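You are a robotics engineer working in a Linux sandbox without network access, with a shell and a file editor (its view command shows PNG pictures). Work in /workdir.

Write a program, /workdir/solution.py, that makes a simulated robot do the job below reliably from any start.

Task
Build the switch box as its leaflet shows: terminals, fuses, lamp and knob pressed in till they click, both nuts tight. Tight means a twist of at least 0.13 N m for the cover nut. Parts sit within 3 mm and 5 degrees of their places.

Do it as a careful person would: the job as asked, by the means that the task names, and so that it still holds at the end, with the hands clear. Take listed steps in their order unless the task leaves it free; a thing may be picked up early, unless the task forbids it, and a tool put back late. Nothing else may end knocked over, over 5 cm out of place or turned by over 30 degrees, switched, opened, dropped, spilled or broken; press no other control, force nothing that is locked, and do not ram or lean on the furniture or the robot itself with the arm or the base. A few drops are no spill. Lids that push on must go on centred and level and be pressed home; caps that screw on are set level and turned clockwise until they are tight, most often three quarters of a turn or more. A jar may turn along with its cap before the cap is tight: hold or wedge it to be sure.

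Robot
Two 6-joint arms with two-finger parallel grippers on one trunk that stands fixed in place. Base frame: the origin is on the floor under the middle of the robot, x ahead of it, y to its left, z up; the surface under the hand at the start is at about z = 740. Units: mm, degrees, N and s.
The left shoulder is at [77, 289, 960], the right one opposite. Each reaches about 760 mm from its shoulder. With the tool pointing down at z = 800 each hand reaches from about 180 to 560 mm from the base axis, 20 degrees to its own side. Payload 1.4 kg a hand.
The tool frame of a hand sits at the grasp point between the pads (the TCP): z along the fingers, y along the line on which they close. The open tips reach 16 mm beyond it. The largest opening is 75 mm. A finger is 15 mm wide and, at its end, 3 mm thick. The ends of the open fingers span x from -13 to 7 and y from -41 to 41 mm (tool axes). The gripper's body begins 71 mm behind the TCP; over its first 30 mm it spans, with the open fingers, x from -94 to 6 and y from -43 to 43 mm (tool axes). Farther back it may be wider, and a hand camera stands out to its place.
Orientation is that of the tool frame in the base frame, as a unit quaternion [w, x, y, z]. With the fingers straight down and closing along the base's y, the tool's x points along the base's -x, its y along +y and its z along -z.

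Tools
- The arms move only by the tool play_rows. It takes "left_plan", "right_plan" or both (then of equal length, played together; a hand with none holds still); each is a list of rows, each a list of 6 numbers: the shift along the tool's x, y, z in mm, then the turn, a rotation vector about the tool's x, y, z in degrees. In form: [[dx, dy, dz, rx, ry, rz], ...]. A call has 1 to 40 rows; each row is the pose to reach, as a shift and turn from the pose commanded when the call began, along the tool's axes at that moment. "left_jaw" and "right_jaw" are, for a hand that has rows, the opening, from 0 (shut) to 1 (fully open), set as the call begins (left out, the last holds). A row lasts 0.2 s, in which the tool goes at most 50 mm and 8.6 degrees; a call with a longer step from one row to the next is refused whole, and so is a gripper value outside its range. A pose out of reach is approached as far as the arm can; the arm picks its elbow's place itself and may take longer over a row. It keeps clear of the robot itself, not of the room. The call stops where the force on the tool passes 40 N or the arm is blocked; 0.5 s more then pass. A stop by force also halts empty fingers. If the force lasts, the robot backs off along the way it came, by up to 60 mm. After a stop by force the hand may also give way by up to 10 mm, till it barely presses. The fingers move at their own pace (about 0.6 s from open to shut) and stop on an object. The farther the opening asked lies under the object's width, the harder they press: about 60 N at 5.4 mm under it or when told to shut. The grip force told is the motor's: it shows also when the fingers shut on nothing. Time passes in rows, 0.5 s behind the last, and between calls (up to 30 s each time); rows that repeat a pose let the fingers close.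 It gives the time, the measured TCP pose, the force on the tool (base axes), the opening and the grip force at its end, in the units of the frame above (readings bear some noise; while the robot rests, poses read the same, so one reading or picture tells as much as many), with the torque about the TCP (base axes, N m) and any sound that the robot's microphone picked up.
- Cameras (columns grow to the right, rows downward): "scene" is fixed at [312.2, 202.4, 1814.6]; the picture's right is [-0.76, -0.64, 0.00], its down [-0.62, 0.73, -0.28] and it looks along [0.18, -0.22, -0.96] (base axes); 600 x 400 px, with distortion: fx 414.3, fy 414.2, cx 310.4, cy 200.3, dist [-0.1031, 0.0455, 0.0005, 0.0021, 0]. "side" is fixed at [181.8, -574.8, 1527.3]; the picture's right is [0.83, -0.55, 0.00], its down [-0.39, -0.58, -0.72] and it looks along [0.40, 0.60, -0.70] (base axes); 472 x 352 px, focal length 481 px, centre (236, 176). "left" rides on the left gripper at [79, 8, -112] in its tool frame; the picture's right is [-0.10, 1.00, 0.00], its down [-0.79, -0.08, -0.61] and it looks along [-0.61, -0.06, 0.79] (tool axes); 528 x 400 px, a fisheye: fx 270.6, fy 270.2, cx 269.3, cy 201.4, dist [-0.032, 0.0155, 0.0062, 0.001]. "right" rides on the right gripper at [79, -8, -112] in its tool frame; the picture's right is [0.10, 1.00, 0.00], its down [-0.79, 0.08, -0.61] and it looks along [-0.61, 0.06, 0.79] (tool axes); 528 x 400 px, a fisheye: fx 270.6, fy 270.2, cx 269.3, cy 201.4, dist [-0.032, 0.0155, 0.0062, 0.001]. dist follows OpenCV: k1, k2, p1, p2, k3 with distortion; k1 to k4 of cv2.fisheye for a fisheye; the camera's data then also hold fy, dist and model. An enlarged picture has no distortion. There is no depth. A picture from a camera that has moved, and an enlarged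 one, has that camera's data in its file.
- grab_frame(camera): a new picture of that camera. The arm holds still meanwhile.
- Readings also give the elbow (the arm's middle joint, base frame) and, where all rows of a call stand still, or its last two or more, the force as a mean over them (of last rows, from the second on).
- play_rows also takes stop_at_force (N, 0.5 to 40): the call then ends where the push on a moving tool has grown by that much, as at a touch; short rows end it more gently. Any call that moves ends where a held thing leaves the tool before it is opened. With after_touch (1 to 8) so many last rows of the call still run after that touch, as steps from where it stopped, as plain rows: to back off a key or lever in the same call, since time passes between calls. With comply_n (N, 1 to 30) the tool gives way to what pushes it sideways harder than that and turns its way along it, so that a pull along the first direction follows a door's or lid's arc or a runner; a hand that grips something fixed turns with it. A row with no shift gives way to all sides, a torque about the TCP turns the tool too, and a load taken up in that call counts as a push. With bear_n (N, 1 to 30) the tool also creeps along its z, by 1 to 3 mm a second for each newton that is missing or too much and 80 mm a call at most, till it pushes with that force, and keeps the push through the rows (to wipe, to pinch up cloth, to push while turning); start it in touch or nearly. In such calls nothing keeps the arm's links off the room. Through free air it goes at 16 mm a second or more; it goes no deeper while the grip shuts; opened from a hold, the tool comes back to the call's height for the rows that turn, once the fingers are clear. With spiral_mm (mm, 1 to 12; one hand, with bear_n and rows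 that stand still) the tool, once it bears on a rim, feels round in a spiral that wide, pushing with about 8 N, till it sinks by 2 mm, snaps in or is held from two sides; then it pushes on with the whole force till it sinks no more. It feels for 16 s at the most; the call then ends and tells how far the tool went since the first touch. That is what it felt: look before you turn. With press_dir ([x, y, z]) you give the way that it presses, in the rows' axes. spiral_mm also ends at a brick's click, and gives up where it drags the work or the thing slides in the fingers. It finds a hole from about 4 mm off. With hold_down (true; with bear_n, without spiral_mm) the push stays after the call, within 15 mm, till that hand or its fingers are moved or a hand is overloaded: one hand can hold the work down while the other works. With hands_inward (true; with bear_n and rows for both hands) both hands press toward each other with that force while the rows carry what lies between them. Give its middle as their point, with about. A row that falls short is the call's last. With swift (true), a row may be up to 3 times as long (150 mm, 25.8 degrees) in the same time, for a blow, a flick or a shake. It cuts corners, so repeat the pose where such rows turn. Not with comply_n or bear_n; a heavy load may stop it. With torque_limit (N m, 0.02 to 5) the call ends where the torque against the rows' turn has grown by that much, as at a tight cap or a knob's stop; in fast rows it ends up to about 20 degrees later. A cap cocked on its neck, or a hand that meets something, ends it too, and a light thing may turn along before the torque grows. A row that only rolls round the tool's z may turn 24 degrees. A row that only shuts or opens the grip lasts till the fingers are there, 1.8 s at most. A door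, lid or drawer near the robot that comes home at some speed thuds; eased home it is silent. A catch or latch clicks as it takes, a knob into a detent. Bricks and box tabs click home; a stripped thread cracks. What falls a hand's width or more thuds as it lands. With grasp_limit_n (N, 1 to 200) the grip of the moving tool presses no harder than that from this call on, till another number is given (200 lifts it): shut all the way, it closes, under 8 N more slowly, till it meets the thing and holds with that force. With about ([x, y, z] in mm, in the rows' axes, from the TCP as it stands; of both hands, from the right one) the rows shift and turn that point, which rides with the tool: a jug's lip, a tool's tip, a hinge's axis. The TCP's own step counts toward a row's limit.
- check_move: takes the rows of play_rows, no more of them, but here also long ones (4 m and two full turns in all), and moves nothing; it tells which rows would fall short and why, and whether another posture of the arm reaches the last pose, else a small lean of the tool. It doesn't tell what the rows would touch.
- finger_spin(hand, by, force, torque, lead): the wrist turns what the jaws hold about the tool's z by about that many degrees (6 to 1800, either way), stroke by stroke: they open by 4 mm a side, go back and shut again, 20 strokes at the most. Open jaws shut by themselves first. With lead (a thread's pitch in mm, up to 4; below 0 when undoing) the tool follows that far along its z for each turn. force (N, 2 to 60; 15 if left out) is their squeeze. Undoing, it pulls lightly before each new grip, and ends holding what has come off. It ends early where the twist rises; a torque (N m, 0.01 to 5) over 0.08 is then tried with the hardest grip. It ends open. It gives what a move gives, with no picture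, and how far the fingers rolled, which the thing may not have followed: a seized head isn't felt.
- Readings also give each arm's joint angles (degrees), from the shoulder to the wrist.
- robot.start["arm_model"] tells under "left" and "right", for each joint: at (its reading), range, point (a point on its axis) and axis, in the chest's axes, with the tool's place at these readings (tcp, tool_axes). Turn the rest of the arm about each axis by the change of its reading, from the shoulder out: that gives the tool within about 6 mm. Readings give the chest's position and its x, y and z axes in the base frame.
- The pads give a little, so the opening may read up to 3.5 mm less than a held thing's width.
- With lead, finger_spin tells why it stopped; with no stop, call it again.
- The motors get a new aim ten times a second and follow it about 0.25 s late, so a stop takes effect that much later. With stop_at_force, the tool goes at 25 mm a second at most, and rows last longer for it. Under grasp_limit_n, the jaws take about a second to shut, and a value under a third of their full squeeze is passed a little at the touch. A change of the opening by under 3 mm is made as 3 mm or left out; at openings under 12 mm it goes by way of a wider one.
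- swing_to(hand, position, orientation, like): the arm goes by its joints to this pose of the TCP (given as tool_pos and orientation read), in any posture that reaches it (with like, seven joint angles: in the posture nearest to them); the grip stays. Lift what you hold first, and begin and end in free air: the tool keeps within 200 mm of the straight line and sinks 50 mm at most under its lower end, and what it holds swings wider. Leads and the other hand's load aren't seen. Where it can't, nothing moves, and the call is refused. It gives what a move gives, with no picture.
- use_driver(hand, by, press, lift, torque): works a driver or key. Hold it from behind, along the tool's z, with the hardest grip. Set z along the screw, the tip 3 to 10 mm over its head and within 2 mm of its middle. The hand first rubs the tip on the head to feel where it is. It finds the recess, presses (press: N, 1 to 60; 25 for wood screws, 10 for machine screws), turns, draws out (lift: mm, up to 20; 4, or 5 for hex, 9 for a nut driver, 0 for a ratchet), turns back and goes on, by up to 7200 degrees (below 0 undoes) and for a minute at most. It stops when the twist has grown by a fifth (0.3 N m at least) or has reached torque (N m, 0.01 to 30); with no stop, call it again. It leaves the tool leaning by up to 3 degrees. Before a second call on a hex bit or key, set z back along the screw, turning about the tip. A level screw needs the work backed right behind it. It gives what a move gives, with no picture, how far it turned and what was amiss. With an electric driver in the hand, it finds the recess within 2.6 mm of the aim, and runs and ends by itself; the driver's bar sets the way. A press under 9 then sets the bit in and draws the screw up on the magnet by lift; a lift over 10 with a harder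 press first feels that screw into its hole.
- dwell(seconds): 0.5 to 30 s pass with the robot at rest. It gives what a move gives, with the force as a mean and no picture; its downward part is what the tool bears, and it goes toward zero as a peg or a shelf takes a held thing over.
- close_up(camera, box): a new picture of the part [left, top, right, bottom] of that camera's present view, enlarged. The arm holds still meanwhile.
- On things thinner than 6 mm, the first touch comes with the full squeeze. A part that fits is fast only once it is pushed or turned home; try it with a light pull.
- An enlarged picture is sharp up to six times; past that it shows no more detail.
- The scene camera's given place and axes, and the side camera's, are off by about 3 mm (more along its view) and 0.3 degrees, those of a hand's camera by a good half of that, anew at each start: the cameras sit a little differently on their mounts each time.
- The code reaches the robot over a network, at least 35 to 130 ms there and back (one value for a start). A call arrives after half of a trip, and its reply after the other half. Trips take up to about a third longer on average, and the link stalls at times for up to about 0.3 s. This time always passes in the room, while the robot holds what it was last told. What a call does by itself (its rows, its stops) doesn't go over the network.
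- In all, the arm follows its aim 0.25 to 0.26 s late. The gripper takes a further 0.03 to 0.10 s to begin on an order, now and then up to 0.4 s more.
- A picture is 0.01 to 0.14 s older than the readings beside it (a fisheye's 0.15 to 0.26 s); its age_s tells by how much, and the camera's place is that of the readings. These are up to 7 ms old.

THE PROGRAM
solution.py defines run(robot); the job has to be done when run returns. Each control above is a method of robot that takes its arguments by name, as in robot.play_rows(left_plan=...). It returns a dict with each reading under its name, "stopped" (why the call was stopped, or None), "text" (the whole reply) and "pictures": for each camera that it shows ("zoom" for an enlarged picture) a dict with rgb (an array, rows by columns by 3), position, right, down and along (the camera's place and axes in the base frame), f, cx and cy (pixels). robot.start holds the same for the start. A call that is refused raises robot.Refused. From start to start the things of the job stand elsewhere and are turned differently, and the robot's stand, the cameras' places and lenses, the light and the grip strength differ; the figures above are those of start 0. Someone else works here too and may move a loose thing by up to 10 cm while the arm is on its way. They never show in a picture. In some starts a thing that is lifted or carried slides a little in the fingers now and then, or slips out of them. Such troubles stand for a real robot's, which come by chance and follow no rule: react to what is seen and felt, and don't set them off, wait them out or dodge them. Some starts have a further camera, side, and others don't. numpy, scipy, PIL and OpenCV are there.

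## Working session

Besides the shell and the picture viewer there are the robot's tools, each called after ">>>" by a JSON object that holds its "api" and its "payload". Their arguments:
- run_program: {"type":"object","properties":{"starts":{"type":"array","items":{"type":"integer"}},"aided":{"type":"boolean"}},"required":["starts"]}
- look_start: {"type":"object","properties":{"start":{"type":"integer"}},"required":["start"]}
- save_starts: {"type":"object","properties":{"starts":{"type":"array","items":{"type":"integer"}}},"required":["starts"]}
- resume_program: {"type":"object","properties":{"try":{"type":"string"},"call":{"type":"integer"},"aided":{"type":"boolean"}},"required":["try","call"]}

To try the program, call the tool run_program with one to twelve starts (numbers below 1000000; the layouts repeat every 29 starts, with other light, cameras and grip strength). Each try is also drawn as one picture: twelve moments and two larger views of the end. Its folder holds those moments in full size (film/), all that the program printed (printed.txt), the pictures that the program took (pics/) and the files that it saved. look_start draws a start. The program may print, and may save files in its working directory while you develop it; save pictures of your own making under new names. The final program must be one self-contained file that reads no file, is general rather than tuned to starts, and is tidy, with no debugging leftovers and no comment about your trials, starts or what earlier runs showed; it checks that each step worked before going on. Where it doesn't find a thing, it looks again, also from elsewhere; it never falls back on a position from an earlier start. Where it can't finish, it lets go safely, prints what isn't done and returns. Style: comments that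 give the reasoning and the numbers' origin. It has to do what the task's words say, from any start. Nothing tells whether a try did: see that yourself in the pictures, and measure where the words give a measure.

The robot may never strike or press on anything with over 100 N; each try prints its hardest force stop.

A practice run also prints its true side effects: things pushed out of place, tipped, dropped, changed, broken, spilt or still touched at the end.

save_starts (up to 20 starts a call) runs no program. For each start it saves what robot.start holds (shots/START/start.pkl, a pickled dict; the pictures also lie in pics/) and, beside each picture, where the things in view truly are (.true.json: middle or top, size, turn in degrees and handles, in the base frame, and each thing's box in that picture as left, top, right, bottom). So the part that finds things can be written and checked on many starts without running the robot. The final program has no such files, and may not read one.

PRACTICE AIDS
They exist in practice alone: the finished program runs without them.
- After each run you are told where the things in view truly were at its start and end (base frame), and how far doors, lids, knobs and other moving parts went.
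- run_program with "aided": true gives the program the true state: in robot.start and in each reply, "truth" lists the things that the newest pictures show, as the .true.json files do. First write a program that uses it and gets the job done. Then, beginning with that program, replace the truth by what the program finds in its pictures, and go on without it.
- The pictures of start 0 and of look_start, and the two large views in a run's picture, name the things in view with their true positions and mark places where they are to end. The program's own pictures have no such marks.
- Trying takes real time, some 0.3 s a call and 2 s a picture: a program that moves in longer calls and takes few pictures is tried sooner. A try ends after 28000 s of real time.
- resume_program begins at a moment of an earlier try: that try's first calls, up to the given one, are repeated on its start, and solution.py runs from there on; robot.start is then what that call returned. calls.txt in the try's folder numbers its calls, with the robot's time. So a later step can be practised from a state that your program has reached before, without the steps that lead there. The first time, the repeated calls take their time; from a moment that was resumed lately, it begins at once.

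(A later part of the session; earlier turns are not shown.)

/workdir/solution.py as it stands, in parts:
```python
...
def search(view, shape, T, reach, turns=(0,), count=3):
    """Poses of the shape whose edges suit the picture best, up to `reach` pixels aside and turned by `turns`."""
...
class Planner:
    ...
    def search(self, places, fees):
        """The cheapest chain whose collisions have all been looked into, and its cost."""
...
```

```bash
cd /workdir; cat build.py; cat lib/arm.py
```

```text
"""Joins lib/*.py into one file. `build.py` writes the final solution.py; `build.py FILE` writes it there."""
import re,sys
HEAD=open('/workdir/lib/head.txt').read()
out=[]
for m in 'geometry shapes models vision arm things finding hands job'.split():
    L=open(f'/workdir/lib/{m}.py').read().split('\n')
    L=[l for l in L if not re.match(r'\s*(trace\(|checkpoint\(|from tracing|from \w+ import \*|move\.costs)',l)]
    out.append('\n'.join(L).strip('\n'))
s=HEAD+'\n\n\n'.join(out)+'\n'
s=re.sub(r'( +)move = (Move\(.*\))\n +return move\n',r'\1return \2\n',s)
compile(s,'solution','exec')
assert 'trace' not in s and 'devtools' not in s
open(sys.argv[1] if len(sys.argv)>1 else '/workdir/solution.py','w').write(s);print(len(s.split('\n')),'lines')
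from vision import *

# ----------------------------------------------------------------------------------------------------
# An arm: moving its soft, sticky joints, and knowing where its tool truly is
# ----------------------------------------------------------------------------------------------------

# These were measured on the arms. A sliding joint trails its aim by LEAD (rows: going down, going up),
# and by LAG seconds of its speed; a joint at rest starts only when the aim leads by KICK more, and it
# comes to rest within about SCATTER of where it should.
LEAD = np.array([[-0.33, -1.45, -0.85, -0.75, -0.68, -0.55], [0.3, 1.15, 0.6, 0.7, 0.65, 0.55]])
KICK = np.array([0.03, 0.35, 0.25, 0.15, 0.2, 0.15])
SCATTER = np.array([0.09, 0.2, 0.25, 0.18, 0.1, 0.1])
LAG = np.array([0, 0, 0, 0.13, 0.13, 0.1])
STIFFNESS = np.array([80, 78, 76, 10, 10, 10.0])        # N m a radian
FLEX = 0.13                                             # mm that the tool seems to sink for each N it pushes
BACKLASH = 0.17                                         # play between a motor and its link, to each side
ROW_TIME, ROW_SHIFT, ROW_TURN, MOST_ROWS = 0.2, 48.0, 8.3, 40
FULL_OPENING = 75.0

# How the true tool differs from the readings: each unknown's usual value and its deviation, as measured on the arms.
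UNKNOWNS = {'offset': ([0] * 6, [3.0] * 6),             # of the joints' zeros
            'sag': ([0, 0.04, 0.06, 0.33, 0.88, 0], [0.01, 0.05, 0.06, 0.15, 0.25, 0.01]),      # for each N m of weight
            'slack': ([-0.2, -0.1, -0.04, -0.04, -0.1, -0.07], [0.08, 0.06, 0.06, 0.06, 0.1, 0.1]),
            'stand': ([0, 0, 0, 0, -1, 0], [20, 20, 20, 0.3, 0.5, 0.15]),       # against the box as first seen
            'local': ([0] * 6, [0.5, 0.5, 0.5, 0.1, 0.1, 0.1]),                 # what is left; it fades as the arm moves
            'mount': ([0] * 6, [1.8, 1.8, 3, 0.25, 0.2, 0.2])}                  # of the camera on the gripper
OFFSET, SAG, SLACK, STAND, LOCAL, MOUNT = (slice(6 * i, 6 * i + 6) for i in range(6))
USUAL, DEVIATION = np.hstack([np.array(pair, float) for pair in UNKNOWNS.values()])


class Blocked(Exception):
    """The robot stopped a move by itself."""


def read_pose(reply, hand):
    w, x, y, z = reply[hand + '_orientation']
    return frame(Rotation.from_quat([x, y, z, w]).as_matrix(), reply[hand + '_tool_pos'])


class Arm:
    def __init__(self, robot, hand):
        self.robot, self.hand = robot, hand
        self.lens = robot.start['pictures'][hand]
        self.mount = inv(read_pose(robot.start, hand)) @ camera_frame(self.lens)
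        self.lead = LEAD.copy()
        self.x, self.P = USUAL.copy(), np.diag(DEVIATION ** 2)
        self.q, self.slack, self.sounds, self.load = None, np.zeros(6), [], (0, None)
        self.take(robot.start)
        self.aim, self.aim_known, self.told_to_shut = self.q.copy(), False, False
        # The errors add up so that, in the first posture, the fingertips are within some 5 mm of where they are read.
        H = self.slopes(lambda x: self.tool(x=x)[:3, 3])
        gain = self.P @ H.T @ np.linalg.inv(H @ self.P @ H.T + 5 ** 2 * np.eye(3))
        self.x, self.P = self.x + gain @ (fk(hand, self.q) - self.tool())[:3, 3], self.P - gain @ H @ self.P

    # Readings

    def take(self, reply):
        """Takes in a reply's readings. The joints are read to 0.1 degrees; the tool's place is finer."""
        j, m = reply[self.hand + '_joint angles'], SIDE[self.hand]
        q = np.array([-m * j[0], j[1], j[3], j[4], m * (j[5] - 90), m * j[6]])
        J = jacobian(self.hand, q)[:3]
        q = q + J.T @ np.linalg.solve(J @ J.T + 9 * np.eye(3), reply[self.hand + '_tool_pos'] - fk(self.hand, q)[:3, 3])
        if self.q is not None:
            self.slack = np.clip(self.slack + (q - self.q) / BACKLASH, -1, 1)
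            kept = np.exp(-norm(jacobian(self.hand, q) @ (q - self.q) * [1, 1, 1, 4, 4, 4]) / 250)
            self.x[LOCAL] *= kept
            self.P[LOCAL] *= kept
            self.P[:, LOCAL] *= kept
            self.P[LOCAL, LOCAL] += np.diag((1 - kept ** 2) * DEVIATION[LOCAL] ** 2)
        self.q, self.reply = q, reply
        self.opening, self.squeeze = reply[self.hand + '_gripper_width'], reply[self.hand + '_gripper_force']
        self.force, self.torque = np.array(reply[self.hand + '_force']), np.array(reply[self.hand + '_wrist_torque'])
        self.sounds += [line for line in reply['text'].splitlines() if line.startswith('heard')]

    def errors(self, q, x):
        return x[OFFSET] + x[SAG] * weight_torques(self.hand, q) + x[SLACK] * self.slack

    def tool(self, q=None, x=None):
        """The true pose of the tool at the joint readings q."""
        q, x = self.q if q is None else q, self.x if x is None else x
        return self.stand(x) @ fk(self.hand, q + self.errors(q, x)) @ twist(x[LOCAL])

    def stand(self, x):
        return shift(x[STAND][:3]) @ turn(x[STAND][3:], BASE[self.hand])

    def camera(self, q=None, x=None):
        return self.tool(q, x) @ self.mount @ twist((self.x if x is None else x)[MOUNT])

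    def joints(self, T):
        """The joint readings at which the tool truly is at T. For an array of poses the sag is taken as now."""
        q = ik(self.hand, inv(self.stand(self.x)) @ T @ inv(twist(self.x[LOCAL])))
        return q - self.errors(q - self.errors(q, self.x) if q.ndim == 1 else self.q, self.x)

    def slopes(self, function):
        """How a function of the unknowns changes with each of them."""
        here = function(self.x)
        return np.array([(function(self.x + 0.01 * e) - here) / 0.01 for e in np.eye(len(self.x))]).T

    def room(self, T):
        """The joints' room at the tool poses T. The elbow may truly be straighter than it reads."""
        return np.min([joint_room(self.joints(T)), joint_room(ik(self.hand, T) * [0, 0, 1, 0, 0, 0]), trunk_room(T)], axis=0)

    def lifted(self, T, height):
        """The pose so high over T, leaning outward by as much as it takes to keep the joints' room."""
        axis = unit(np.cross(T[:3, 3] - BASE[self.hand], Z))
        poses = shift(Z * height) @ np.array([turn(axis * lean, T[:3, 3]) for lean in np.linspace(0, height / 8, 8)]) @ T
        return poses[np.minimum(self.room(poses), min(self.room(T), 8)).argmax()]

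    # Seeing

    def look(self, points, margin=0):
        """An enlarged picture that shows these points, and spans at least `margin` pixels to each side."""
        box = zoom_box(self.lens, apply(inv(self.camera()), points), margin)
        picture = self.robot.close_up(camera=self.hand, box=box)['pictures']['zoom']
        return View(picture, self.camera(), [(gripper_shape(round(self.opening)), self.tool(), 1.5)])

    def learn(self, view, shape, T, on_hand=False, play=0.15):
        """Corrects the arm's errors by a shape whose pose is known, in the room or on the hand (a Kalman step).

        The shape may have so many mm of `play` on the level. Returns the pose that it is seen in, if it is."""
        def seen(x):
            return inv(self.mount @ twist(x[MOUNT]) if on_hand else self.camera(x=x)) @ T
        back, before = inv(seen(self.x)), self.x.copy()
        H = self.slopes(lambda x: untwist(back @ seen(x)))
        spread = H @ self.P @ H.T + np.diag([play, play, 0.15, 0.06, 0.06, 0.4 * play]) ** 2
        prior = view.T @ seen(self.x)
        doubt = 2.5 * np.sqrt(np.diag(spread))
        reach, swivel = norm(doubt[:3]) * view.f / norm(seen(self.x)[:3, 3]), int(doubt[3:].max() / 2)
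        starts = search(view, shape, prior, min(reach, 130), 2 * np.arange(-swivel, swivel + 1), 4) if reach > 12 else [prior]
        fit = max((Fit([view], shape, start, spread, prior=prior) for start in starts), key=lambda f: f.found)
        trace('learn', self.hand, len(starts), fit.count, fit.found, fit.strain, fit.change, view=view, items=[(shape, fit.T)])
        if fit.found < 0.45 or fit.count < 40 or fit.strain > 60:
            return None
        gain = self.P @ H.T @ np.linalg.inv(spread)
        for _ in range(3):
            self.x = before + gain @ (fit.change - untwist(back @ seen(self.x)) + H @ (self.x - before))
        self.P -= gain @ (spread - fit.spread) @ gain.T
        return self.camera() @ inv(view.T) @ fit.T

    # Moving

    def play(self, aims, opening=None, **options):
        """Plays a list of joint aims as rows, splitting steps that are too long for a row."""
        poses = [fk(self.hand, self.aim)]
        for a, b in zip([self.aim, *aims], aims):
            step = untwist(inv(poses[-1]) @ fk(self.hand, b))
            n = int(1.05 * max(norm(step[:3]) / ROW_SHIFT, norm(step[3:]) / ROW_TURN) / (3 if 'swift' in options else 1)) + 1
            poses += [fk(self.hand, a + (b - a) * (i + 1) / n) for i in range(n)]
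        if opening is not None:
            options[self.hand + '_jaw'] = float(np.clip(opening / FULL_OPENING, 0, 1))
            self.told_to_shut = opening == 0
        self.aim = np.array(aims[-1])
        while len(poses) > 1:
            # A call's rows turn by less than half a turn, so that their rotation vectors run on smoothly.
            rows = (untwist(inv(poses[0]) @ T) for T in poses[1:1 + MOST_ROWS])
            rows = [row.tolist() for row in itertools.takewhile(lambda row: norm(row[3:]) < 155, rows)]
            poses = poses[len(rows):]
            self.take(self.robot.play_rows(**{self.hand + '_plan': rows}, **options))
            trace('    play', self.hand[0], len(rows), self.q, self.aim - self.q, self.force, self.opening, self.reply['stopped'] or '')
            if self.reply['stopped']:
                self.aim, self.aim_known = self.q.copy(), False
                raise Blocked(self.reply['stopped'])

    def swing(self, q):
        """A move by the robot's own planner, after which the aim is known exactly."""
        T = fk(self.hand, q)
        x, y, z, w = Rotation.from_matrix(T[:3, :3]).as_quat()
        self.take(self.robot.swing_to(hand=self.hand, position=T[:3, 3].tolist(), orientation=[w, x, y, z]))
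        self.aim, self.aim_known = np.array(q), not self.reply['stopped']

    def bearing(self, q):
        """How far the joints' aims have to lead to bear the load in the hand."""
        weight, middle = self.load
        return self.loading(Z * weight, middle, q=q) if weight else np.zeros(6)

    def leading(self, path):
        """The aims that take the joints along a path (a point a row), with friction, lag and load allowed for."""
        lead = np.clip(self.aim - self.q - self.bearing(self.q), *self.lead)
        aims, last, sense = [], self.q, np.zeros(6)
        for q in path:
            moves = np.abs(q - last) > 0.08
            now = np.where(moves, np.sign(q - last), sense)
            lead = np.where(moves, np.where(q > last, *self.lead[::-1]), lead)
            aims.append(np.where(moves, q, last) + lead + moves * (q - last) * LAG / ROW_TIME
                        + (now != sense) * now * KICK / 2 + self.bearing(q))
            last, sense = np.where(moves, q, last), now
        return aims

    def follow(self, path, opening=None, rests=3, **options):
        """Goes along a path of joint readings. Three rows of rest let the arm stand still in the next picture."""
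        before, path = self.q, list(path) + [path[-1]] * rests
        self.play(self.leading(path), opening, **options)
        # A joint that has slid some way shows its friction.
        lead, slid = self.aim - self.q - self.bearing(self.q), self.q - before
        for k, sense in enumerate((-1, 1)):
            shows = (sense * slid > 2) & (np.abs(lead - self.lead[k]) < 0.6) & (rests == 3)
            self.lead[k] += 0.12 * shows * (lead - self.lead[k])
        trace('  lead', np.where(np.abs(slid) > 2, lead, np.nan), self.load[0])

    def line(self, T, speed=40.0):
        """The path that takes the tool straight to T, at `speed` mm a second and slower toward its end."""
        here = self.tool()
        step = untwist(inv(here) @ T)
        n = int(max(norm(step[:3]), 5 * norm(step[3:])) / speed / ROW_TIME * 1.3) + 1
        return [self.joints(between(here, T, np.sin(np.pi / 2 * (i + 1) / n))) for i in range(n)]

    def go(self, T, speed=40.0, opening=None, rests=3):
        self.follow(self.line(T, speed), opening, rests)

    def miss(self, T, point=(0, 0, 0)):
        """What is missing till the tool is at T: the shift of a point of it and the turn, in the base's axes."""
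        here = self.tool()
        return np.r_[apply(T, point) - apply(here, point), rvec(T @ inv(here))]

    def settle(self, T, point=(0, 0, 0), within=(0.7, 2.0, 1.2, 1.2), tries=5):
        """Trims the tool's pose till a point of it is `within` T: sideways, in height, in lean and in turn.

        A joint lands only roughly where it is sent, so each trim moves just those joints that gain by it.
        The sideways miss is taken as it will be once the shoulder has made up for the miss in height.
        Returns the miss that is left, in multiples of `within`."""
        kicks = np.array([KICK, KICK])      # going down, going up
        for attempt in range(tries + 1):
            J = jacobian(self.hand, self.q, point)
            measure = np.eye(6)
            measure[:2, 2] = -J[:2, 1] / J[2, 1]
            measure /= np.array(within)[[0, 0, 1, 2, 2, 3], None]
            miss = measure @ self.miss(T, point)
            trace('  settle', attempt, miss)
            worst = max(norm(miss[:2]), abs(miss[2]), norm(miss[3:5]), abs(miss[5]))
            if worst < 1 + 0.08 * attempt or attempt == tries:
                return worst
            best = (np.inf, None)
            for used in np.array(list(itertools.product((0, 1), repeat=6))[1:]):
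                A = measure @ J * used
                step = np.linalg.solve(A.T @ A + 0.15 * np.eye(6), A.T @ miss)
                left = norm(miss - A @ step) ** 2 + ((A * SCATTER) ** 2).sum()
                best = min(best, (left, step), key=lambda option: option[0])
            step, sense, before = best[1], np.sign(best[1]), self.q
            aim = self.slack_aim() + step + sense * self.friction()
            self.play([aim + sense * np.where(sense > 0, *kicks[::-1]), aim, aim])
            # A joint that bears much weight sticks harder, so its kick grows till it moves.
            went, size = sense * (self.q - before), np.abs(step)
            more = 0.3 * (went < 0.3 * size - 0.02) - 0.2 * (went > size + 0.25)
            kicks = np.clip(kicks + more * [sense < 0, sense > 0], KICK, 1)
            trace('   trim', step, self.q - before)

    def slack_aim(self):
        """The aim at which no joint strains against its friction, so that none creeps."""
        return self.q + self.lead.mean(axis=0) + self.bearing(self.q)

    def friction(self):
        return np.ptp(self.lead, axis=0) / 2

    def raised(self, T, point, height):
        """The pose from which the shoulder alone lowers a point of the tool by `height` to where it is at T."""
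        q = self.joints(T)
        return self.tool(q + np.eye(6)[1] * height / jacobian(self.hand, q, point)[2, 1])

    def lowering(self, height, point):
        """Aims that lower a point of the tool by the shoulder alone: the other joints stick, and add no error."""
        step = -height / jacobian(self.hand, self.q, point)[2, 1]
        return [self.slack_aim() + np.eye(6)[1] * (self.friction() + share * step) for share in (0.5, 0.8, 1, 1, 1)]

    def loading(self, force, point=(0, 0, 0), torque=(0, 0, 0), q=None):
        """How far the joints' aims have to lead for the tool to push with `force` at a point and to twist."""
        J = jacobian(self.hand, self.q if q is None else q, point)
        return np.degrees((np.degrees(J[:3]).T @ force / 1000 + J[3:].T @ torque) / STIFFNESS)

    def pressing(self, T, point, force):
        """The aim at which the tool, being at T, pushes down through one of its points with `force`."""
        return self.slack_aim() + self.joints(T) - self.q + self.loading(-Z * force, point) + np.eye(6)[1] * self.friction()

    def ramp(self, aim, rows):
        self.play([*np.linspace(self.aim, aim, rows + 1)[1:], aim])

    def pulse(self, force, point):
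        """Pushes down by `force` harder for half a second. Kept up, so long a lead of the aim counts as a blocked arm."""
        self.play([self.aim + self.loading(-Z * force, point)] * 3 + [self.aim] * 2)

    def jaws(self, opening, **options):
        self.play([self.aim], opening, **options)
```

```bash
cd /workdir; python3 - <<'E'
s=open('build.py').read()
s=s.replace("compile(s,'solution','exec')","""s=s.replace('''        self.q, self.reply = q, reply
        self.opening, self.squeeze = reply[self.hand + '_gripper_width'], reply[self.hand + '_gripper_force']
        self.force, self.torque = np.array(reply[self.hand + '_force']), np.array(reply[self.hand + '_wrist_torque'])
''','''        self.q, self.reply, self.opening = q, reply, reply[self.hand + '_gripper_width']
''')
assert not re.search(r'\\.(squeeze|force|torque)\\b',s)
compile(s,'solution','exec')""")
open('build.py','w').write(s)
E
python3 build.py && cp solution.py good/v8.py; diff good/v7.py good/v8.py; python3 -c "
import importlib.util as u;s=u.spec_from_file_location('s','solution.py');m=u.module_from_spec(s);s.loader.exec_module(m);print('imports ok')"; rm -rf __pycache__
```

```text
2456 lines
828,830c828
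<         self.q, self.reply = q, reply
<         self.opening, self.squeeze = reply[self.hand + '_gripper_width'], reply[self.hand + '_gripper_force']
<         self.force, self.torque = np.array(reply[self.hand + '_force']), np.array(reply[self.hand + '_wrist_torque'])
---
>         self.q, self.reply, self.opening = q, reply, reply[self.hand + '_gripper_width']
imports ok
```

>>> {"api": "run_program", "payload": {"starts": [327,328,329,330,331,332,333,334,335,336,337,338]}}

```text
start 327: the program ran to its end; ended at 1507 s after 734 calls; force stops 0; side effects: none; picture: runs/074_start327/film.png
truly, at the start (base frame, mm): cable grommet middle [383.0, 231.0, 765.0], turned 41.0 degrees; cable grommet middle [634.0, 95.0, 765.0], turned -50.0 degrees; cover panel middle [606.0, 245.0, 776.0], turned -90.0 degrees; grey terminal middle [626.0, -233.0, 759.0], turned -145.0 degrees; blue terminal middle [511.0, -126.0, 759.0], turned -61.0 degrees; green terminal middle [328.0, -192.0, 747.0], turned -4.0 degrees; fuse carrier middle [373.0, -182.0, 761.0], turned -177.0 degrees; cover nut middle [451.0, 281.0, 759.0], turned 18.0 degrees; fuse carrier middle [556.0, -215.0, 768.0], turned -90.0 degrees; cover nut middle [417.0, -132.0, 759.0], turned -164.0 degrees; pilot lamp middle [556.0, -275.0, 768.0], turned 90.0 degrees; fluted knob middle [329.0, -138.0, 748.0], turned -111.0 degrees; switch box middle [521.0, 20.0, 781.0], turned -90.0 degrees; assembly board middle [521.0, 20.0, 752.0], turned -90.0 degrees
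truly, at the end (base frame, mm): cable grommet middle [490.0, -69.0, 781.0], turned 90.0 degrees; cable grommet middle [490.0, 111.0, 781.0], turned 90.0 degrees; cover panel middle [520.0, 20.0, 806.0], turned -90.0 degrees; grey terminal middle [536.0, 71.0, 771.0], turned 89.0 degrees; blue terminal middle [536.0, 54.0, 771.0], turned 90.0 degrees; green terminal middle [536.0, 37.0, 771.0], turned 90.0 degrees; fuse carrier middle [535.0, -25.0, 774.0], turned -90.0 degrees; cover nut middle [520.0, 97.0, 803.0], turned -122.0 degrees; fuse carrier middle [535.0, 5.0, 774.0], turned -90.0 degrees; cover nut middle [520.0, -55.0, 803.0], turned 129.0 degrees; pilot lamp middle [484.0, -20.0, 796.0], turned -15.0 degrees; fluted knob middle [484.0, 61.0, 804.0], turned -82.0 degrees; ear defenders middle [100.0, -850.0, 1001.0], turned 170.0 degrees; safety goggles middle [-100.0, -750.0, 997.0], turned -170.0 degrees; folded work shirt middle [489.0, 546.0, 769.0], turned -89.0 degrees; folded work shirt middle [506.0, 551.0, 749.0], turned -91.0 degrees
truly, parts that move: top tool cabinet drawer slides from 0 (shut) to 375 (open) mm: 0 at the start, 0 to 0 on the way, 0 at the end
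cover nut: the cover nut is not where it was
The switch box is built.

start 328: the program ran to its end; ended at 1414 s after 717 calls; force stops 0; side effects: none; picture: runs/074_start328/film.png
truly, at the start (base frame, mm): cable grommet middle [415.0, 149.0, 765.0], turned -90.0 degrees; cable grommet middle [406.0, -5.0, 765.0], turned -62.0 degrees; cover panel middle [606.0, 195.0, 776.0], turned -90.0 degrees; grey terminal middle [615.0, -375.0, 747.0], turned 91.0 degrees; blue terminal middle [370.0, -255.0, 759.0], turned -180.0 degrees; green terminal middle [434.0, -237.0, 759.0], turned -60.0 degrees; fuse carrier middle [330.0, -172.0, 749.0], turned 23.0 degrees; cover nut middle [474.0, 294.0, 759.0], turned -53.0 degrees; fuse carrier middle [551.0, -233.0, 761.0], turned -80.0 degrees; cover nut middle [371.0, -180.0, 759.0], turned 99.0 degrees; pilot lamp middle [556.0, -325.0, 768.0], turned 90.0 degrees; fluted knob middle [617.0, -223.0, 760.0], turned 87.0 degrees; folded work shirt middle [490.0, 496.0, 769.0], turned -89.0 degrees; folded work shirt middle [507.0, 501.0, 749.0], turned -91.0 degrees; ear defenders middle [100.0, -900.0, 1001.0], turned 170.0 degrees; safety goggles middle [-100.0, -800.0, 997.0], turned -170.0 degrees
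truly, at the end (base frame, mm): cable grommet middle [489.0, -121.0, 781.0], turned -91.0 degrees; cable grommet middle [492.0, 60.0, 781.0], turned -91.0 degrees; cover panel middle [520.0, -31.0, 806.0], turned -91.0 degrees; grey terminal middle [538.0, 19.0, 771.0], turned -91.0 degrees; blue terminal middle [537.0, 2.0, 771.0], turned 89.0 degrees; green terminal middle [537.0, -15.0, 771.0], turned -92.0 degrees; fuse carrier middle [535.0, -77.0, 774.0], turned -91.0 degrees; cover nut middle [522.0, 45.0, 803.0], turned -3.0 degrees; fuse carrier middle [536.0, -47.0, 774.0], turned -91.0 degrees; cover nut middle [519.0, -107.0, 803.0], turned -12.0 degrees; pilot lamp middle [483.0, -70.0, 796.0], turned 127.0 degrees; fluted knob middle [486.0, 10.0, 804.0], turned 162.0 degrees; folded work shirt middle [490.0, 496.0, 769.0], turned -89.0 degrees; ear defenders middle [100.0, -900.0, 1001.0], turned 170.0 degrees; folded work shirt middle [507.0, 501.0, 749.0], turned -91.0 degrees; safety goggles middle [-100.0, -800.0, 997.0], turned -170.0 degrees
green terminal: the green terminal is not where it was
grey terminal: the grey terminal had to be shoved into the open
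The switch box is built.

start 329: the program ran to its end; ended at 1518 s after 736 calls; force stops 0; side effects: none; picture: runs/074_start329/film.png
truly, at the start (base frame, mm): cable grommet middle [422.0, 190.0, 765.0], turned -15.0 degrees; cable grommet middle [365.0, 220.0, 765.0], turned 14.0 degrees; cover panel middle [606.0, 345.0, 776.0], turned -90.0 degrees; grey terminal middle [654.0, -108.0, 759.0], turned 179.0 degrees; blue terminal middle [338.0, -103.0, 747.0], turned 40.0 degrees; green terminal middle [422.0, -113.0, 759.0], turned -105.0 degrees; fuse carrier middle [503.0, -104.0, 761.0], turned 155.0 degrees; cover nut middle [444.0, 465.0, 751.0], turned -1.0 degrees; fuse carrier middle [600.0, -90.0, 761.0], turned 91.0 degrees; cover nut middle [403.0, -21.0, 759.0], turned 104.0 degrees; pilot lamp middle [556.0, -175.0, 768.0], turned 90.0 degrees; fluted knob middle [459.0, -61.0, 760.0], turned 97.0 degrees; switch box middle [521.0, 120.0, 781.0], turned -90.0 degrees; assembly board middle [521.0, 120.0, 752.0], turned -90.0 degrees; top tool cabinet drawer middle [-100.0, -617.0, 872.0], slid to 0.0 (shut 0.0, open 375.0)
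truly, at the end (base frame, mm): cable grommet middle [489.0, 211.0, 781.0], turned -89.0 degrees; cable grommet middle [491.0, 31.0, 781.0], turned 91.0 degrees; cover panel middle [520.0, 121.0, 806.0], turned -89.0 degrees; grey terminal middle [536.0, 172.0, 771.0], turned -90.0 degrees; blue terminal middle [536.0, 155.0, 771.0], turned -89.0 degrees; green terminal middle [536.0, 138.0, 771.0], turned -89.0 degrees; fuse carrier middle [536.0, 76.0, 774.0], turned -89.0 degrees; cover nut middle [521.0, 45.0, 803.0], turned -51.0 degrees; fuse carrier middle [536.0, 106.0, 774.0], turned -89.0 degrees; cover nut middle [519.0, 197.0, 803.0], turned 14.0 degrees; pilot lamp middle [484.0, 81.0, 796.0], turned 75.0 degrees; fluted knob middle [484.0, 161.0, 804.0], turned 143.0 degrees; ear defenders middle [100.0, -750.0, 1001.0], turned 170.0 degrees; safety goggles middle [-100.0, -650.0, 997.0], turned -170.0 degrees; top tool cabinet drawer middle [-100.0, -617.0, 872.0], slid to 0.0 (shut 0.0, open 375.0); second tool cabinet drawer middle [-100.0, -617.0, 779.0], slid to 0.0 (shut 0.0, open 375.0)
truly, parts that move: top tool cabinet drawer slides from 0 (shut) to 375 (open) mm: 0 at the start, 0 to 0 on the way, 0 at the end; second tool cabinet drawer slides from 0 (shut) to 375 (open) mm: 0 at the start, 0 to 0 on the way, 0 at the end
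green terminal: the green terminal is not where it was
The switch box is built.

start 330: the program ran to its end; ended at 1339 s after 713 calls; force stops 0; side effects: none; picture: runs/074_start330/film.png
truly, at the start (base frame, mm): cable grommet middle [345.0, 150.0, 753.0], turned 118.0 degrees; cable grommet middle [661.0, -8.0, 765.0], turned -64.0 degrees; cover panel middle [606.0, 345.0, 776.0], turned -90.0 degrees; grey terminal middle [485.0, -151.0, 759.0], turned 29.0 degrees; blue terminal middle [421.0, -120.0, 766.0], turned -90.0 degrees; green terminal middle [507.0, -25.0, 759.0], turned -178.0 degrees; fuse carrier middle [567.0, -88.0, 761.0], turned -82.0 degrees; cover nut middle [447.0, 395.0, 759.0], turned -27.0 degrees; fuse carrier middle [327.0, -57.0, 749.0], turned -67.0 degrees; cover nut middle [429.0, -63.0, 759.0], turned -45.0 degrees; pilot lamp middle [556.0, -175.0, 768.0], turned 90.0 degrees; fluted knob middle [362.0, -111.0, 760.0], turned -46.0 degrees; switch box middle [521.0, 120.0, 781.0], turned -90.0 degrees; assembly board middle [521.0, 120.0, 752.0], turned -90.0 degrees
truly, at the end (base frame, mm): cable grommet middle [481.0, 207.0, 781.0], turned 92.0 degrees; cable grommet middle [485.0, 27.0, 781.0], turned -88.0 degrees; cover panel middle [513.0, 117.0, 806.0], turned -88.0 degrees; grey terminal middle [528.0, 168.0, 771.0], turned -89.0 degrees; blue terminal middle [528.0, 151.0, 771.0], turned -88.0 degrees; green terminal middle [529.0, 134.0, 771.0], turned -89.0 degrees; fuse carrier middle [529.0, 102.0, 774.0], turned -88.0 degrees; cover nut middle [511.0, 194.0, 803.0], turned 45.0 degrees; fuse carrier middle [530.0, 72.0, 774.0], turned -88.0 degrees; cover nut middle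 [515.0, 42.0, 803.0], turned -102.0 degrees; pilot lamp middle [478.0, 76.0, 796.0], turned -164.0 degrees; fluted knob middle [476.0, 157.0, 804.0], turned 166.0 degrees; ear defenders middle [100.0, -750.0, 1001.0], turned 170.0 degrees; safety goggles middle [-100.0, -650.0, 997.0], turned -170.0 degrees; top tool cabinet drawer middle [-100.0, -617.0, 872.0], slid to 0.0 (shut 0.0, open 375.0); second tool cabinet drawer middle [-100.0, -617.0, 779.0], slid to 0.0 (shut 0.0, open 375.0)
truly, parts that move: top tool cabinet drawer slides from 0 (shut) to 375 (open) mm: 0 at the start, 0 to 0 on the way, 0 at the end; second tool cabinet drawer slides from 0 (shut) to 375 (open) mm: 0 at the start, 0 to 0 on the way, 0 at the end
The switch box is built.

start 331: the program ran to its end; ended at 1286 s after 655 calls; force stops 0; side effects: none; picture: runs/074_start331/film.png
truly, at the start (base frame, mm): cable grommet middle [634.0, -111.0, 765.0], turned 175.0 degrees; cable grommet middle [344.0, -28.0, 758.0], turned -91.0 degrees; cover panel middle [606.0, 145.0, 776.0], turned -90.0 degrees; grey terminal middle [611.0, -376.0, 759.0], turned 9.0 degrees; blue terminal middle [498.0, -232.0, 759.0], turned 37.0 degrees; green terminal middle [422.0, -228.0, 759.0], turned 179.0 degrees; fuse carrier middle [556.0, -255.0, 768.0], turned -90.0 degrees; cover nut middle [487.0, 184.0, 759.0], turned 156.0 degrees; fuse carrier middle [556.0, -315.0, 768.0], turned -90.0 degrees; cover nut middle [439.0, -281.0, 759.0], turned -163.0 degrees; pilot lamp middle [556.0, -375.0, 768.0], turned 90.0 degrees; fluted knob middle [351.0, -277.0, 754.0], turned -164.0 degrees; switch box middle [521.0, -80.0, 781.0], turned -90.0 degrees; assembly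 board middle [521.0, -80.0, 752.0], turned -90.0 degrees
truly, at the end (base frame, mm): cable grommet middle [492.0, -168.0, 781.0], turned -90.0 degrees; cable grommet middle [493.0, 13.0, 781.0], turned 90.0 degrees; cover panel middle [522.0, -76.0, 806.0], turned -91.0 degrees; grey terminal middle [539.0, -27.0, 771.0], turned -90.0 degrees; blue terminal middle [539.0, -44.0, 771.0], turned -90.0 degrees; green terminal middle [538.0, -61.0, 771.0], turned -90.0 degrees; fuse carrier middle [538.0, -93.0, 774.0], turned -90.0 degrees; cover nut middle [523.0, -1.0, 803.0], turned 130.0 degrees; fuse carrier middle [538.0, -123.0, 774.0], turned -90.0 degrees; cover nut middle [522.0, -153.0, 803.0], turned 94.0 degrees; pilot lamp middle [486.0, -116.0, 796.0], turned -99.0 degrees; fluted knob middle [487.0, -37.0, 804.0], turned 150.0 degrees; folded work shirt middle [489.0, 446.0, 769.0], turned -89.0 degrees; folded work shirt middle [506.0, 451.0, 749.0], turned -91.0 degrees
The switch box is built.

start 332: the program ran to its end; ended at 1523 s after 757 calls; force stops 0; side effects: none; picture: runs/074_start332/film.png
truly, at the start (base frame, mm): cable grommet middle [512.0, 200.0, 765.0], turned -105.0 degrees; cable grommet middle [393.0, 314.0, 765.0], turned -81.0 degrees; cover panel middle [606.0, 295.0, 776.0], turned -90.0 degrees; grey terminal middle [626.0, -273.0, 754.0], turned -92.0 degrees; blue terminal middle [326.0, -131.0, 747.0], turned -39.0 degrees; green terminal middle [419.0, -77.0, 759.0], turned -52.0 degrees; fuse carrier middle [541.0, -134.0, 761.0], turned 86.0 degrees; cover nut middle [456.0, 341.0, 759.0], turned -177.0 degrees; fuse carrier middle [510.0, -85.0, 761.0], turned -163.0 degrees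; cover nut middle [371.0, -121.0, 759.0], turned -6.0 degrees; pilot lamp middle [556.0, -225.0, 768.0], turned 90.0 degrees; fluted knob middle [606.0, -92.0, 760.0], turned 101.0 degrees; switch box middle [521.0, 70.0, 781.0], turned -90.0 degrees; assembly board middle [521.0, 70.0, 752.0], turned -90.0 degrees
truly, at the end (base frame, mm): cable grommet middle [490.0, 160.0, 781.0], turned -89.0 degrees; cable grommet middle [494.0, -20.0, 781.0], turned -89.0 degrees; cover panel middle [522.0, 70.0, 806.0], turned -89.0 degrees; grey terminal middle [537.0, 120.0, 771.0], turned 91.0 degrees; blue terminal middle [538.0, 103.0, 771.0], turned 92.0 degrees; green terminal middle [538.0, 86.0, 771.0], turned 91.0 degrees; fuse carrier middle [539.0, 24.0, 774.0], turned -89.0 degrees; cover nut middle [521.0, 146.0, 803.0], turned -107.0 degrees; fuse carrier middle [539.0, 54.0, 774.0], turned -89.0 degrees; cover nut middle [525.0, -6.0, 803.0], turned -20.0 degrees; pilot lamp middle [487.0, 29.0, 796.0], turned 24.0 degrees; fluted knob middle [486.0, 109.0, 804.0], turned 87.0 degrees; ear defenders middle [100.0, -800.0, 1001.0], turned 170.0 degrees; safety goggles middle [-100.0, -700.0, 997.0], turned -170.0 degrees; top tool cabinet drawer middle [-100.0, -667.0, 872.0], slid to 0.0 (shut 0.0, open 375.0); folded work shirt middle [489.0, 596.0, 769.0], turned -89.0 degrees
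truly, parts that move: top tool cabinet drawer slides from 0 (shut) to 375 (open) mm: 0 at the start, 0 to 0 on the way, 0 at the end
grey terminal: the grey terminal had to be shoved into the open
grey terminal: the grey terminal had to be shoved into the open
The switch box is built.

start 333: the program ran to its end; ended at 1441 s after 756 calls; force stops 0; side effects: none; picture: runs/074_start333/film.png
truly, at the start (base frame, mm): cable grommet middle [503.0, 244.0, 765.0], turned -134.0 degrees; cable grommet middle [628.0, 103.0, 765.0], turned 74.0 degrees; cover panel middle [606.0, 345.0, 776.0], turned -90.0 degrees; grey terminal middle [356.0, -196.0, 757.0], turned 180.0 degrees; blue terminal middle [409.0, -110.0, 759.0], turned -42.0 degrees; green terminal middle [335.0, -20.0, 747.0], turned 24.0 degrees; fuse carrier middle [556.0, -55.0, 768.0], turned -90.0 degrees; cover nut middle [462.0, 432.0, 759.0], turned 172.0 degrees; fuse carrier middle [619.0, -116.0, 761.0], turned 162.0 degrees; cover nut middle [436.0, -38.0, 759.0], turned 100.0 degrees; pilot lamp middle [556.0, -175.0, 768.0], turned 90.0 degrees; fluted knob middle [461.0, -86.0, 760.0], turned 12.0 degrees; switch box middle [521.0, 120.0, 781.0], turned -90.0 degrees; assembly board middle [521.0, 120.0, 752.0], turned -90.0 degrees
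truly, at the end (base frame, mm): cable grommet middle [491.0, 210.0, 781.0], turned -90.0 degrees; cable grommet middle [493.0, 29.0, 781.0], turned 90.0 degrees; cover panel middle [522.0, 119.0, 806.0], turned -90.0 degrees; grey terminal middle [538.0, 170.0, 771.0], turned -89.0 degrees; blue terminal middle [538.0, 153.0, 771.0], turned -90.0 degrees; green terminal middle [538.0, 136.0, 771.0], turned -90.0 degrees; fuse carrier middle [538.0, 104.0, 774.0], turned -90.0 degrees; cover nut middle [522.0, 196.0, 803.0], turned 21.0 degrees; fuse carrier middle [538.0, 74.0, 774.0], turned -90.0 degrees; cover nut middle [523.0, 44.0, 803.0], turned 41.0 degrees; pilot lamp middle [486.0, 79.0, 796.0], turned 23.0 degrees; fluted knob middle [486.0, 160.0, 804.0], turned -48.0 degrees; ear defenders middle [100.0, -750.0, 1001.0], turned 170.0 degrees; safety goggles middle [-100.0, -650.0, 997.0], turned -170.0 degrees; top tool cabinet drawer middle [-100.0, -617.0, 872.0], slid to 0.0 (shut 0.0, open 375.0); second tool cabinet drawer middle [-100.0, -617.0, 779.0], slid to 0.0 (shut 0.0, open 375.0)
truly, parts that move: top tool cabinet drawer slides from 0 (shut) to 375 (open) mm: 0 at the start, 0 to 0 on the way, 0 at the end; second tool cabinet drawer slides from 0 (shut) to 375 (open) mm: 0 at the start, 0 to 0 on the way, 0 at the end
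The switch box is built.

start 334: the program ran to its end; ended at 1417 s after 741 calls; force stops 0; side effects: none; picture: runs/074_start334/film.png
truly, at the start (base frame, mm): cable grommet middle [382.0, 218.0, 765.0], turned 14.0 degrees; cable grommet middle [410.0, -60.0, 765.0], turned -151.0 degrees; cover panel middle [606.0, 245.0, 776.0], turned -90.0 degrees; grey terminal middle [356.0, -254.0, 757.0], turned 180.0 degrees; blue terminal middle [375.0, -197.0, 759.0], turned 69.0 degrees; green terminal middle [345.0, -129.0, 754.0], turned -180.0 degrees; fuse carrier middle [604.0, -134.0, 761.0], turned 88.0 degrees; cover nut middle [448.0, 295.0, 759.0], turned 179.0 degrees; fuse carrier middle [556.0, -215.0, 768.0], turned -90.0 degrees; cover nut middle [325.0, -214.0, 747.0], turned -152.0 degrees; pilot lamp middle [556.0, -275.0, 768.0], turned 90.0 degrees; fluted knob middle [489.0, -200.0, 760.0], turned -165.0 degrees; switch box middle [521.0, 20.0, 781.0], turned -90.0 degrees; assembly board middle [521.0, 20.0, 752.0], turned -90.0 degrees
truly, at the end (base frame, mm): cable grommet middle [491.0, 111.0, 781.0], turned 90.0 degrees; cable grommet middle [492.0, -70.0, 781.0], turned 90.0 degrees; cover panel middle [522.0, 21.0, 806.0], turned -90.0 degrees; grey terminal middle [537.0, 71.0, 771.0], turned 90.0 degrees; blue terminal middle [537.0, 54.0, 771.0], turned 90.0 degrees; green terminal middle [538.0, 37.0, 771.0], turned 90.0 degrees; fuse carrier middle [537.0, 5.0, 774.0], turned -90.0 degrees; cover nut middle [521.0, 97.0, 803.0], turned -129.0 degrees; fuse carrier middle [537.0, -25.0, 774.0], turned -90.0 degrees; cover nut middle [522.0, -55.0, 803.0], turned 165.0 degrees; pilot lamp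 middle [486.0, -19.0, 796.0], turned 118.0 degrees; fluted knob middle [485.0, 61.0, 804.0], turned 119.0 degrees; ear defenders middle [100.0, -850.0, 1001.0], turned 170.0 degrees; safety goggles middle [-100.0, -750.0, 997.0], turned -170.0 degrees; folded work shirt middle [490.0, 546.0, 769.0], turned -89.0 degrees; top tool cabinet drawer middle [-100.0, -717.0, 872.0], slid to 0.0 (shut 0.0, open 375.0)
truly, parts that move: top tool cabinet drawer slides from 0 (shut) to 375 (open) mm: 0 at the start, 0 to 0 on the way, 0 at the end
blue terminal: the fingers meet something at the blue terminal
grey terminal: the fingers do not get the grey terminal
cable grommet: the cable grommet is not where it was
The switch box is built.

start 335: the program ran to its end; ended at 1483 s after 674 calls; force stops 0; side effects: none; picture: runs/074_start335/film.png
truly, at the start (base frame, mm): cable grommet middle [390.0, 130.0, 765.0], turned -11.0 degrees; cable grommet middle [345.0, 182.0, 758.0], turned 82.0 degrees; cover panel middle [606.0, 345.0, 776.0], turned -90.0 degrees; grey terminal middle [649.0, -218.0, 756.0], turned -90.0 degrees; blue terminal middle [346.0, -66.0, 754.0], turned -180.0 degrees; green terminal middle [407.0, -31.0, 759.0], turned -147.0 degrees; fuse carrier middle [607.0, -43.0, 761.0], turned 59.0 degrees; cover nut middle [420.0, 389.0, 759.0], turned 87.0 degrees; fuse carrier middle [556.0, -115.0, 768.0], turned -90.0 degrees; cover nut middle [491.0, -115.0, 759.0], turned 90.0 degrees; pilot lamp middle [556.0, -175.0, 768.0], turned 90.0 degrees; fluted knob middle [492.0, -31.0, 760.0], turned 173.0 degrees; switch box middle [521.0, 120.0, 781.0], turned -90.0 degrees; assembly board middle [521.0, 120.0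, 752.0], turned -90.0 degrees; top tool cabinet drawer middle [-100.0, -617.0, 872.0], slid to 0.0 (shut 0.0, open 375.0); second tool cabinet drawer middle [-100.0, -617.0, 779.0], slid to 0.0 (shut 0.0, open 375.0)
truly, at the end (base frame, mm): cable grommet middle [490.0, 212.0, 781.0], turned 90.0 degrees; cable grommet middle [491.0, 31.0, 781.0], turned -90.0 degrees; cover panel middle [521.0, 122.0, 806.0], turned -90.0 degrees; grey terminal middle [537.0, 171.0, 771.0], turned 91.0 degrees; blue terminal middle [537.0, 154.0, 771.0], turned -89.0 degrees; green terminal middle [537.0, 137.0, 771.0], turned -89.0 degrees; fuse carrier middle [536.0, 105.0, 774.0], turned -90.0 degrees; cover nut middle [520.0, 197.0, 803.0], turned 136.0 degrees; fuse carrier middle [537.0, 75.0, 774.0], turned -90.0 degrees; cover nut middle [522.0, 45.0, 803.0], turned 101.0 degrees; pilot lamp middle [485.0, 81.0, 796.0], turned -156.0 degrees; fluted knob middle [485.0, 161.0, 804.0], turned 83.0 degrees; ear defenders middle [100.0, -750.0, 1001.0], turned 170.0 degrees; safety goggles middle [-100.0, -650.0, 997.0], turned -170.0 degrees; top tool cabinet drawer middle [-100.0, -617.0, 872.0], slid to 0.0 (shut 0.0, open 375.0); second tool cabinet drawer middle [-100.0, -617.0, 779.0], slid to 0.0 (shut 0.0, open 375.0)
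truly, parts that move: top tool cabinet drawer slides from 0 (shut) to 375 (open) mm: 0 at the start, 0 to 0 on the way, 0 at the end; second tool cabinet drawer slides from 0 (shut) to 375 (open) mm: 0 at the start, 0 to 0 on the way, 0 at the end
grey terminal: the grey terminal had to be shoved into the open
grey terminal: the grey terminal had to be shoved into the open
The switch box is built.

start 336: the program ran to its end; ended at 1500 s after 737 calls; force stops 0; side effects: none; picture: runs/074_start336/film.png
truly, at the start (base frame, mm): cable grommet middle [393.0, 173.0, 765.0], turned -46.0 degrees; cable grommet middle [612.0, 123.0, 765.0], turned 115.0 degrees; cover panel middle [606.0, 245.0, 776.0], turned -90.0 degrees; grey terminal middle [627.0, -273.0, 759.0], turned -139.0 degrees; blue terminal middle [591.0, -129.0, 759.0], turned 60.0 degrees; green terminal middle [360.0, -155.0, 759.0], turned -170.0 degrees; fuse carrier middle [327.0, -227.0, 749.0], turned -141.0 degrees; cover nut middle [424.0, 380.0, 747.0], turned -71.0 degrees; fuse carrier middle [480.0, -147.0, 761.0], turned 157.0 degrees; cover nut middle [410.0, -159.0, 759.0], turned -123.0 degrees; pilot lamp middle [556.0, -275.0, 768.0], turned 90.0 degrees; fluted knob middle [538.0, -122.0, 760.0], turned 164.0 degrees; folded work shirt middle [489.0, 546.0, 769.0], turned -89.0 degrees; folded work shirt middle [506.0, 551.0, 749.0], turned -91.0 degrees; switch box middle [521.0, 20.0, 781.0], turned -90.0 degrees; assembly board middle [521.0, 20.0, 752.0], turned -90.0 degrees
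truly, at the end (base frame, mm): cable grommet middle [490.0, 111.0, 781.0], turned -90.0 degrees; cable grommet middle [491.0, -69.0, 781.0], turned 90.0 degrees; cover panel middle [521.0, 20.0, 806.0], turned -90.0 degrees; grey terminal middle [537.0, 70.0, 771.0], turned 89.0 degrees; blue terminal middle [537.0, 53.0, 771.0], turned 89.0 degrees; green terminal middle [537.0, 36.0, 771.0], turned 90.0 degrees; fuse carrier middle [536.0, -26.0, 774.0], turned -90.0 degrees; cover nut middle [521.0, -56.0, 803.0], turned 129.0 degrees; fuse carrier middle [536.0, 4.0, 774.0], turned -90.0 degrees; cover nut middle [521.0, 96.0, 803.0], turned -130.0 degrees; pilot lamp middle [484.0, -20.0, 796.0], turned -98.0 degrees; fluted knob middle [485.0, 60.0, 804.0], turned 104.0 degrees; ear defenders middle [100.0, -850.0, 1001.0], turned 170.0 degrees; safety goggles middle [-100.0, -750.0, 997.0], turned -170.0 degrees; folded work shirt middle [489.0, 546.0, 769.0], turned -89.0 degrees; top tool cabinet drawer middle [-100.0, -717.0, 872.0], slid to 0.0 (shut 0.0, open 375.0)
truly, parts that move: top tool cabinet drawer slides from 0 (shut) to 375 (open) mm: 0 at the start, 0 to 0 on the way, 0 at the end
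The switch box is built.

start 337: the program ran to its end; ended at 1536 s after 796 calls; force stops 0; side effects: none; picture: runs/074_start337/film.png
truly, at the start (base frame, mm): cable grommet middle [466.0, 232.0, 765.0], turned 90.0 degrees; cable grommet middle [401.0, 62.0, 765.0], turned 119.0 degrees; cover panel middle [606.0, 345.0, 776.0], turned -90.0 degrees; grey terminal middle [638.0, -206.0, 759.0], turned -97.0 degrees; blue terminal middle [341.0, -43.0, 747.0], turned 163.0 degrees; green terminal middle [353.0, -118.0, 756.0], turned 180.0 degrees; fuse carrier middle [605.0, -104.0, 761.0], turned -66.0 degrees; cover nut middle [391.0, 408.0, 759.0], turned 151.0 degrees; fuse carrier middle [422.0, -74.0, 761.0], turned -9.0 degrees; cover nut middle [491.0, -115.0, 759.0], turned 90.0 degrees; pilot lamp middle [556.0, -175.0, 768.0], turned 90.0 degrees; fluted knob middle [488.0, -50.0, 760.0], turned 90.0 degrees; switch box middle [521.0, 120.0, 781.0], turned -90.0 degrees; assembly board middle [521.0, 120.0, 752.0], turned -90.0 degrees
truly, at the end (base frame, mm): cable grommet middle [491.0, 211.0, 781.0], turned 91.0 degrees; cable grommet middle [494.0, 31.0, 781.0], turned 91.0 degrees; cover panel middle [524.0, 122.0, 806.0], turned -89.0 degrees; grey terminal middle [538.0, 171.0, 771.0], turned -90.0 degrees; blue terminal middle [539.0, 154.0, 771.0], turned -89.0 degrees; green terminal middle [539.0, 137.0, 771.0], turned 91.0 degrees; fuse carrier middle [539.0, 75.0, 774.0], turned -89.0 degrees; cover nut middle [522.0, 197.0, 803.0], turned -141.0 degrees; fuse carrier middle [539.0, 105.0, 774.0], turned -89.0 degrees; cover nut middle [524.0, 45.0, 803.0], turned 109.0 degrees; pilot lamp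 middle [489.0, 81.0, 796.0], turned 75.0 degrees; fluted knob middle [486.0, 161.0, 804.0], turned -164.0 degrees; ear defenders middle [100.0, -750.0, 1001.0], turned 170.0 degrees; safety goggles middle [-100.0, -650.0, 997.0], turned -170.0 degrees; top tool cabinet drawer middle [-100.0, -617.0, 872.0], slid to 0.0 (shut 0.0, open 375.0); second tool cabinet drawer middle [-100.0, -617.0, 779.0], slid to 0.0 (shut 0.0, open 375.0)
truly, parts that move: top tool cabinet drawer slides from 0 (shut) to 375 (open) mm: 0 at the start, 0 to 0 on the way, 0 at the end; second tool cabinet drawer slides from 0 (shut) to 375 (open) mm: 0 at the start, 0 to 0 on the way, 0 at the end
blue terminal: the fingers meet something at the blue terminal
The switch box is built.

start 338: the program ran to its end; ended at 1370 s after 692 calls; force stops 0; side effects: none; picture: runs/074_start338/film.png
truly, at the start (base frame, mm): cable grommet middle [465.0, 306.0, 765.0], turned 140.0 degrees; cable grommet middle [423.0, 7.0, 765.0], turned 14.0 degrees; cover panel middle [606.0, 295.0, 776.0], turned -90.0 degrees; grey terminal middle [602.0, -231.0, 759.0], turned 109.0 degrees; blue terminal middle [506.0, -172.0, 759.0], turned 24.0 degrees; green terminal middle [605.0, -82.0, 759.0], turned -16.0 degrees; fuse carrier middle [404.0, -161.0, 761.0], turned 165.0 degrees; cover nut middle [399.0, 337.0, 759.0], turned -19.0 degrees; fuse carrier middle [340.0, -166.0, 755.0], turned 180.0 degrees; cover nut middle [427.0, -102.0, 759.0], turned -84.0 degrees; pilot lamp middle [556.0, -225.0, 768.0], turned 90.0 degrees; fluted knob middle [488.0, -100.0, 760.0], turned 90.0 degrees; switch box middle [521.0, 70.0, 781.0], turned -90.0 degrees; assembly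 board middle [521.0, 70.0, 752.0], turned -90.0 degrees
truly, at the end (base frame, mm): cable grommet middle [490.0, 158.0, 781.0], turned 92.0 degrees; cable grommet middle [495.0, -22.0, 781.0], turned -88.0 degrees; cover panel middle [522.0, 68.0, 806.0], turned -88.0 degrees; grey terminal middle [537.0, 119.0, 771.0], turned 91.0 degrees; blue terminal middle [538.0, 102.0, 771.0], turned -88.0 degrees; green terminal middle [538.0, 85.0, 771.0], turned 92.0 degrees; fuse carrier middle [539.0, 53.0, 774.0], turned -88.0 degrees; cover nut middle [520.0, 144.0, 803.0], turned 29.0 degrees; fuse carrier middle [540.0, 23.0, 774.0], turned -88.0 degrees; cover nut middle [525.0, -7.0, 803.0], turned -88.0 degrees; pilot lamp middle [487.0, 27.0, 796.0], turned 166.0 degrees; fluted knob middle [486.0, 107.0, 804.0], turned 32.0 degrees; ear defenders middle [100.0, -800.0, 1001.0], turned 170.0 degrees; safety goggles middle [-100.0, -700.0, 997.0], turned -170.0 degrees; top tool cabinet drawer middle [-100.0, -667.0, 872.0], slid to 0.0 (shut 0.0, open 375.0); folded work shirt middle [490.0, 596.0, 769.0], turned -89.0 degrees
truly, parts that move: top tool cabinet drawer slides from 0 (shut) to 375 (open) mm: 0 at the start, 0 to 0 on the way, 0 at the end
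The switch box is built.
```

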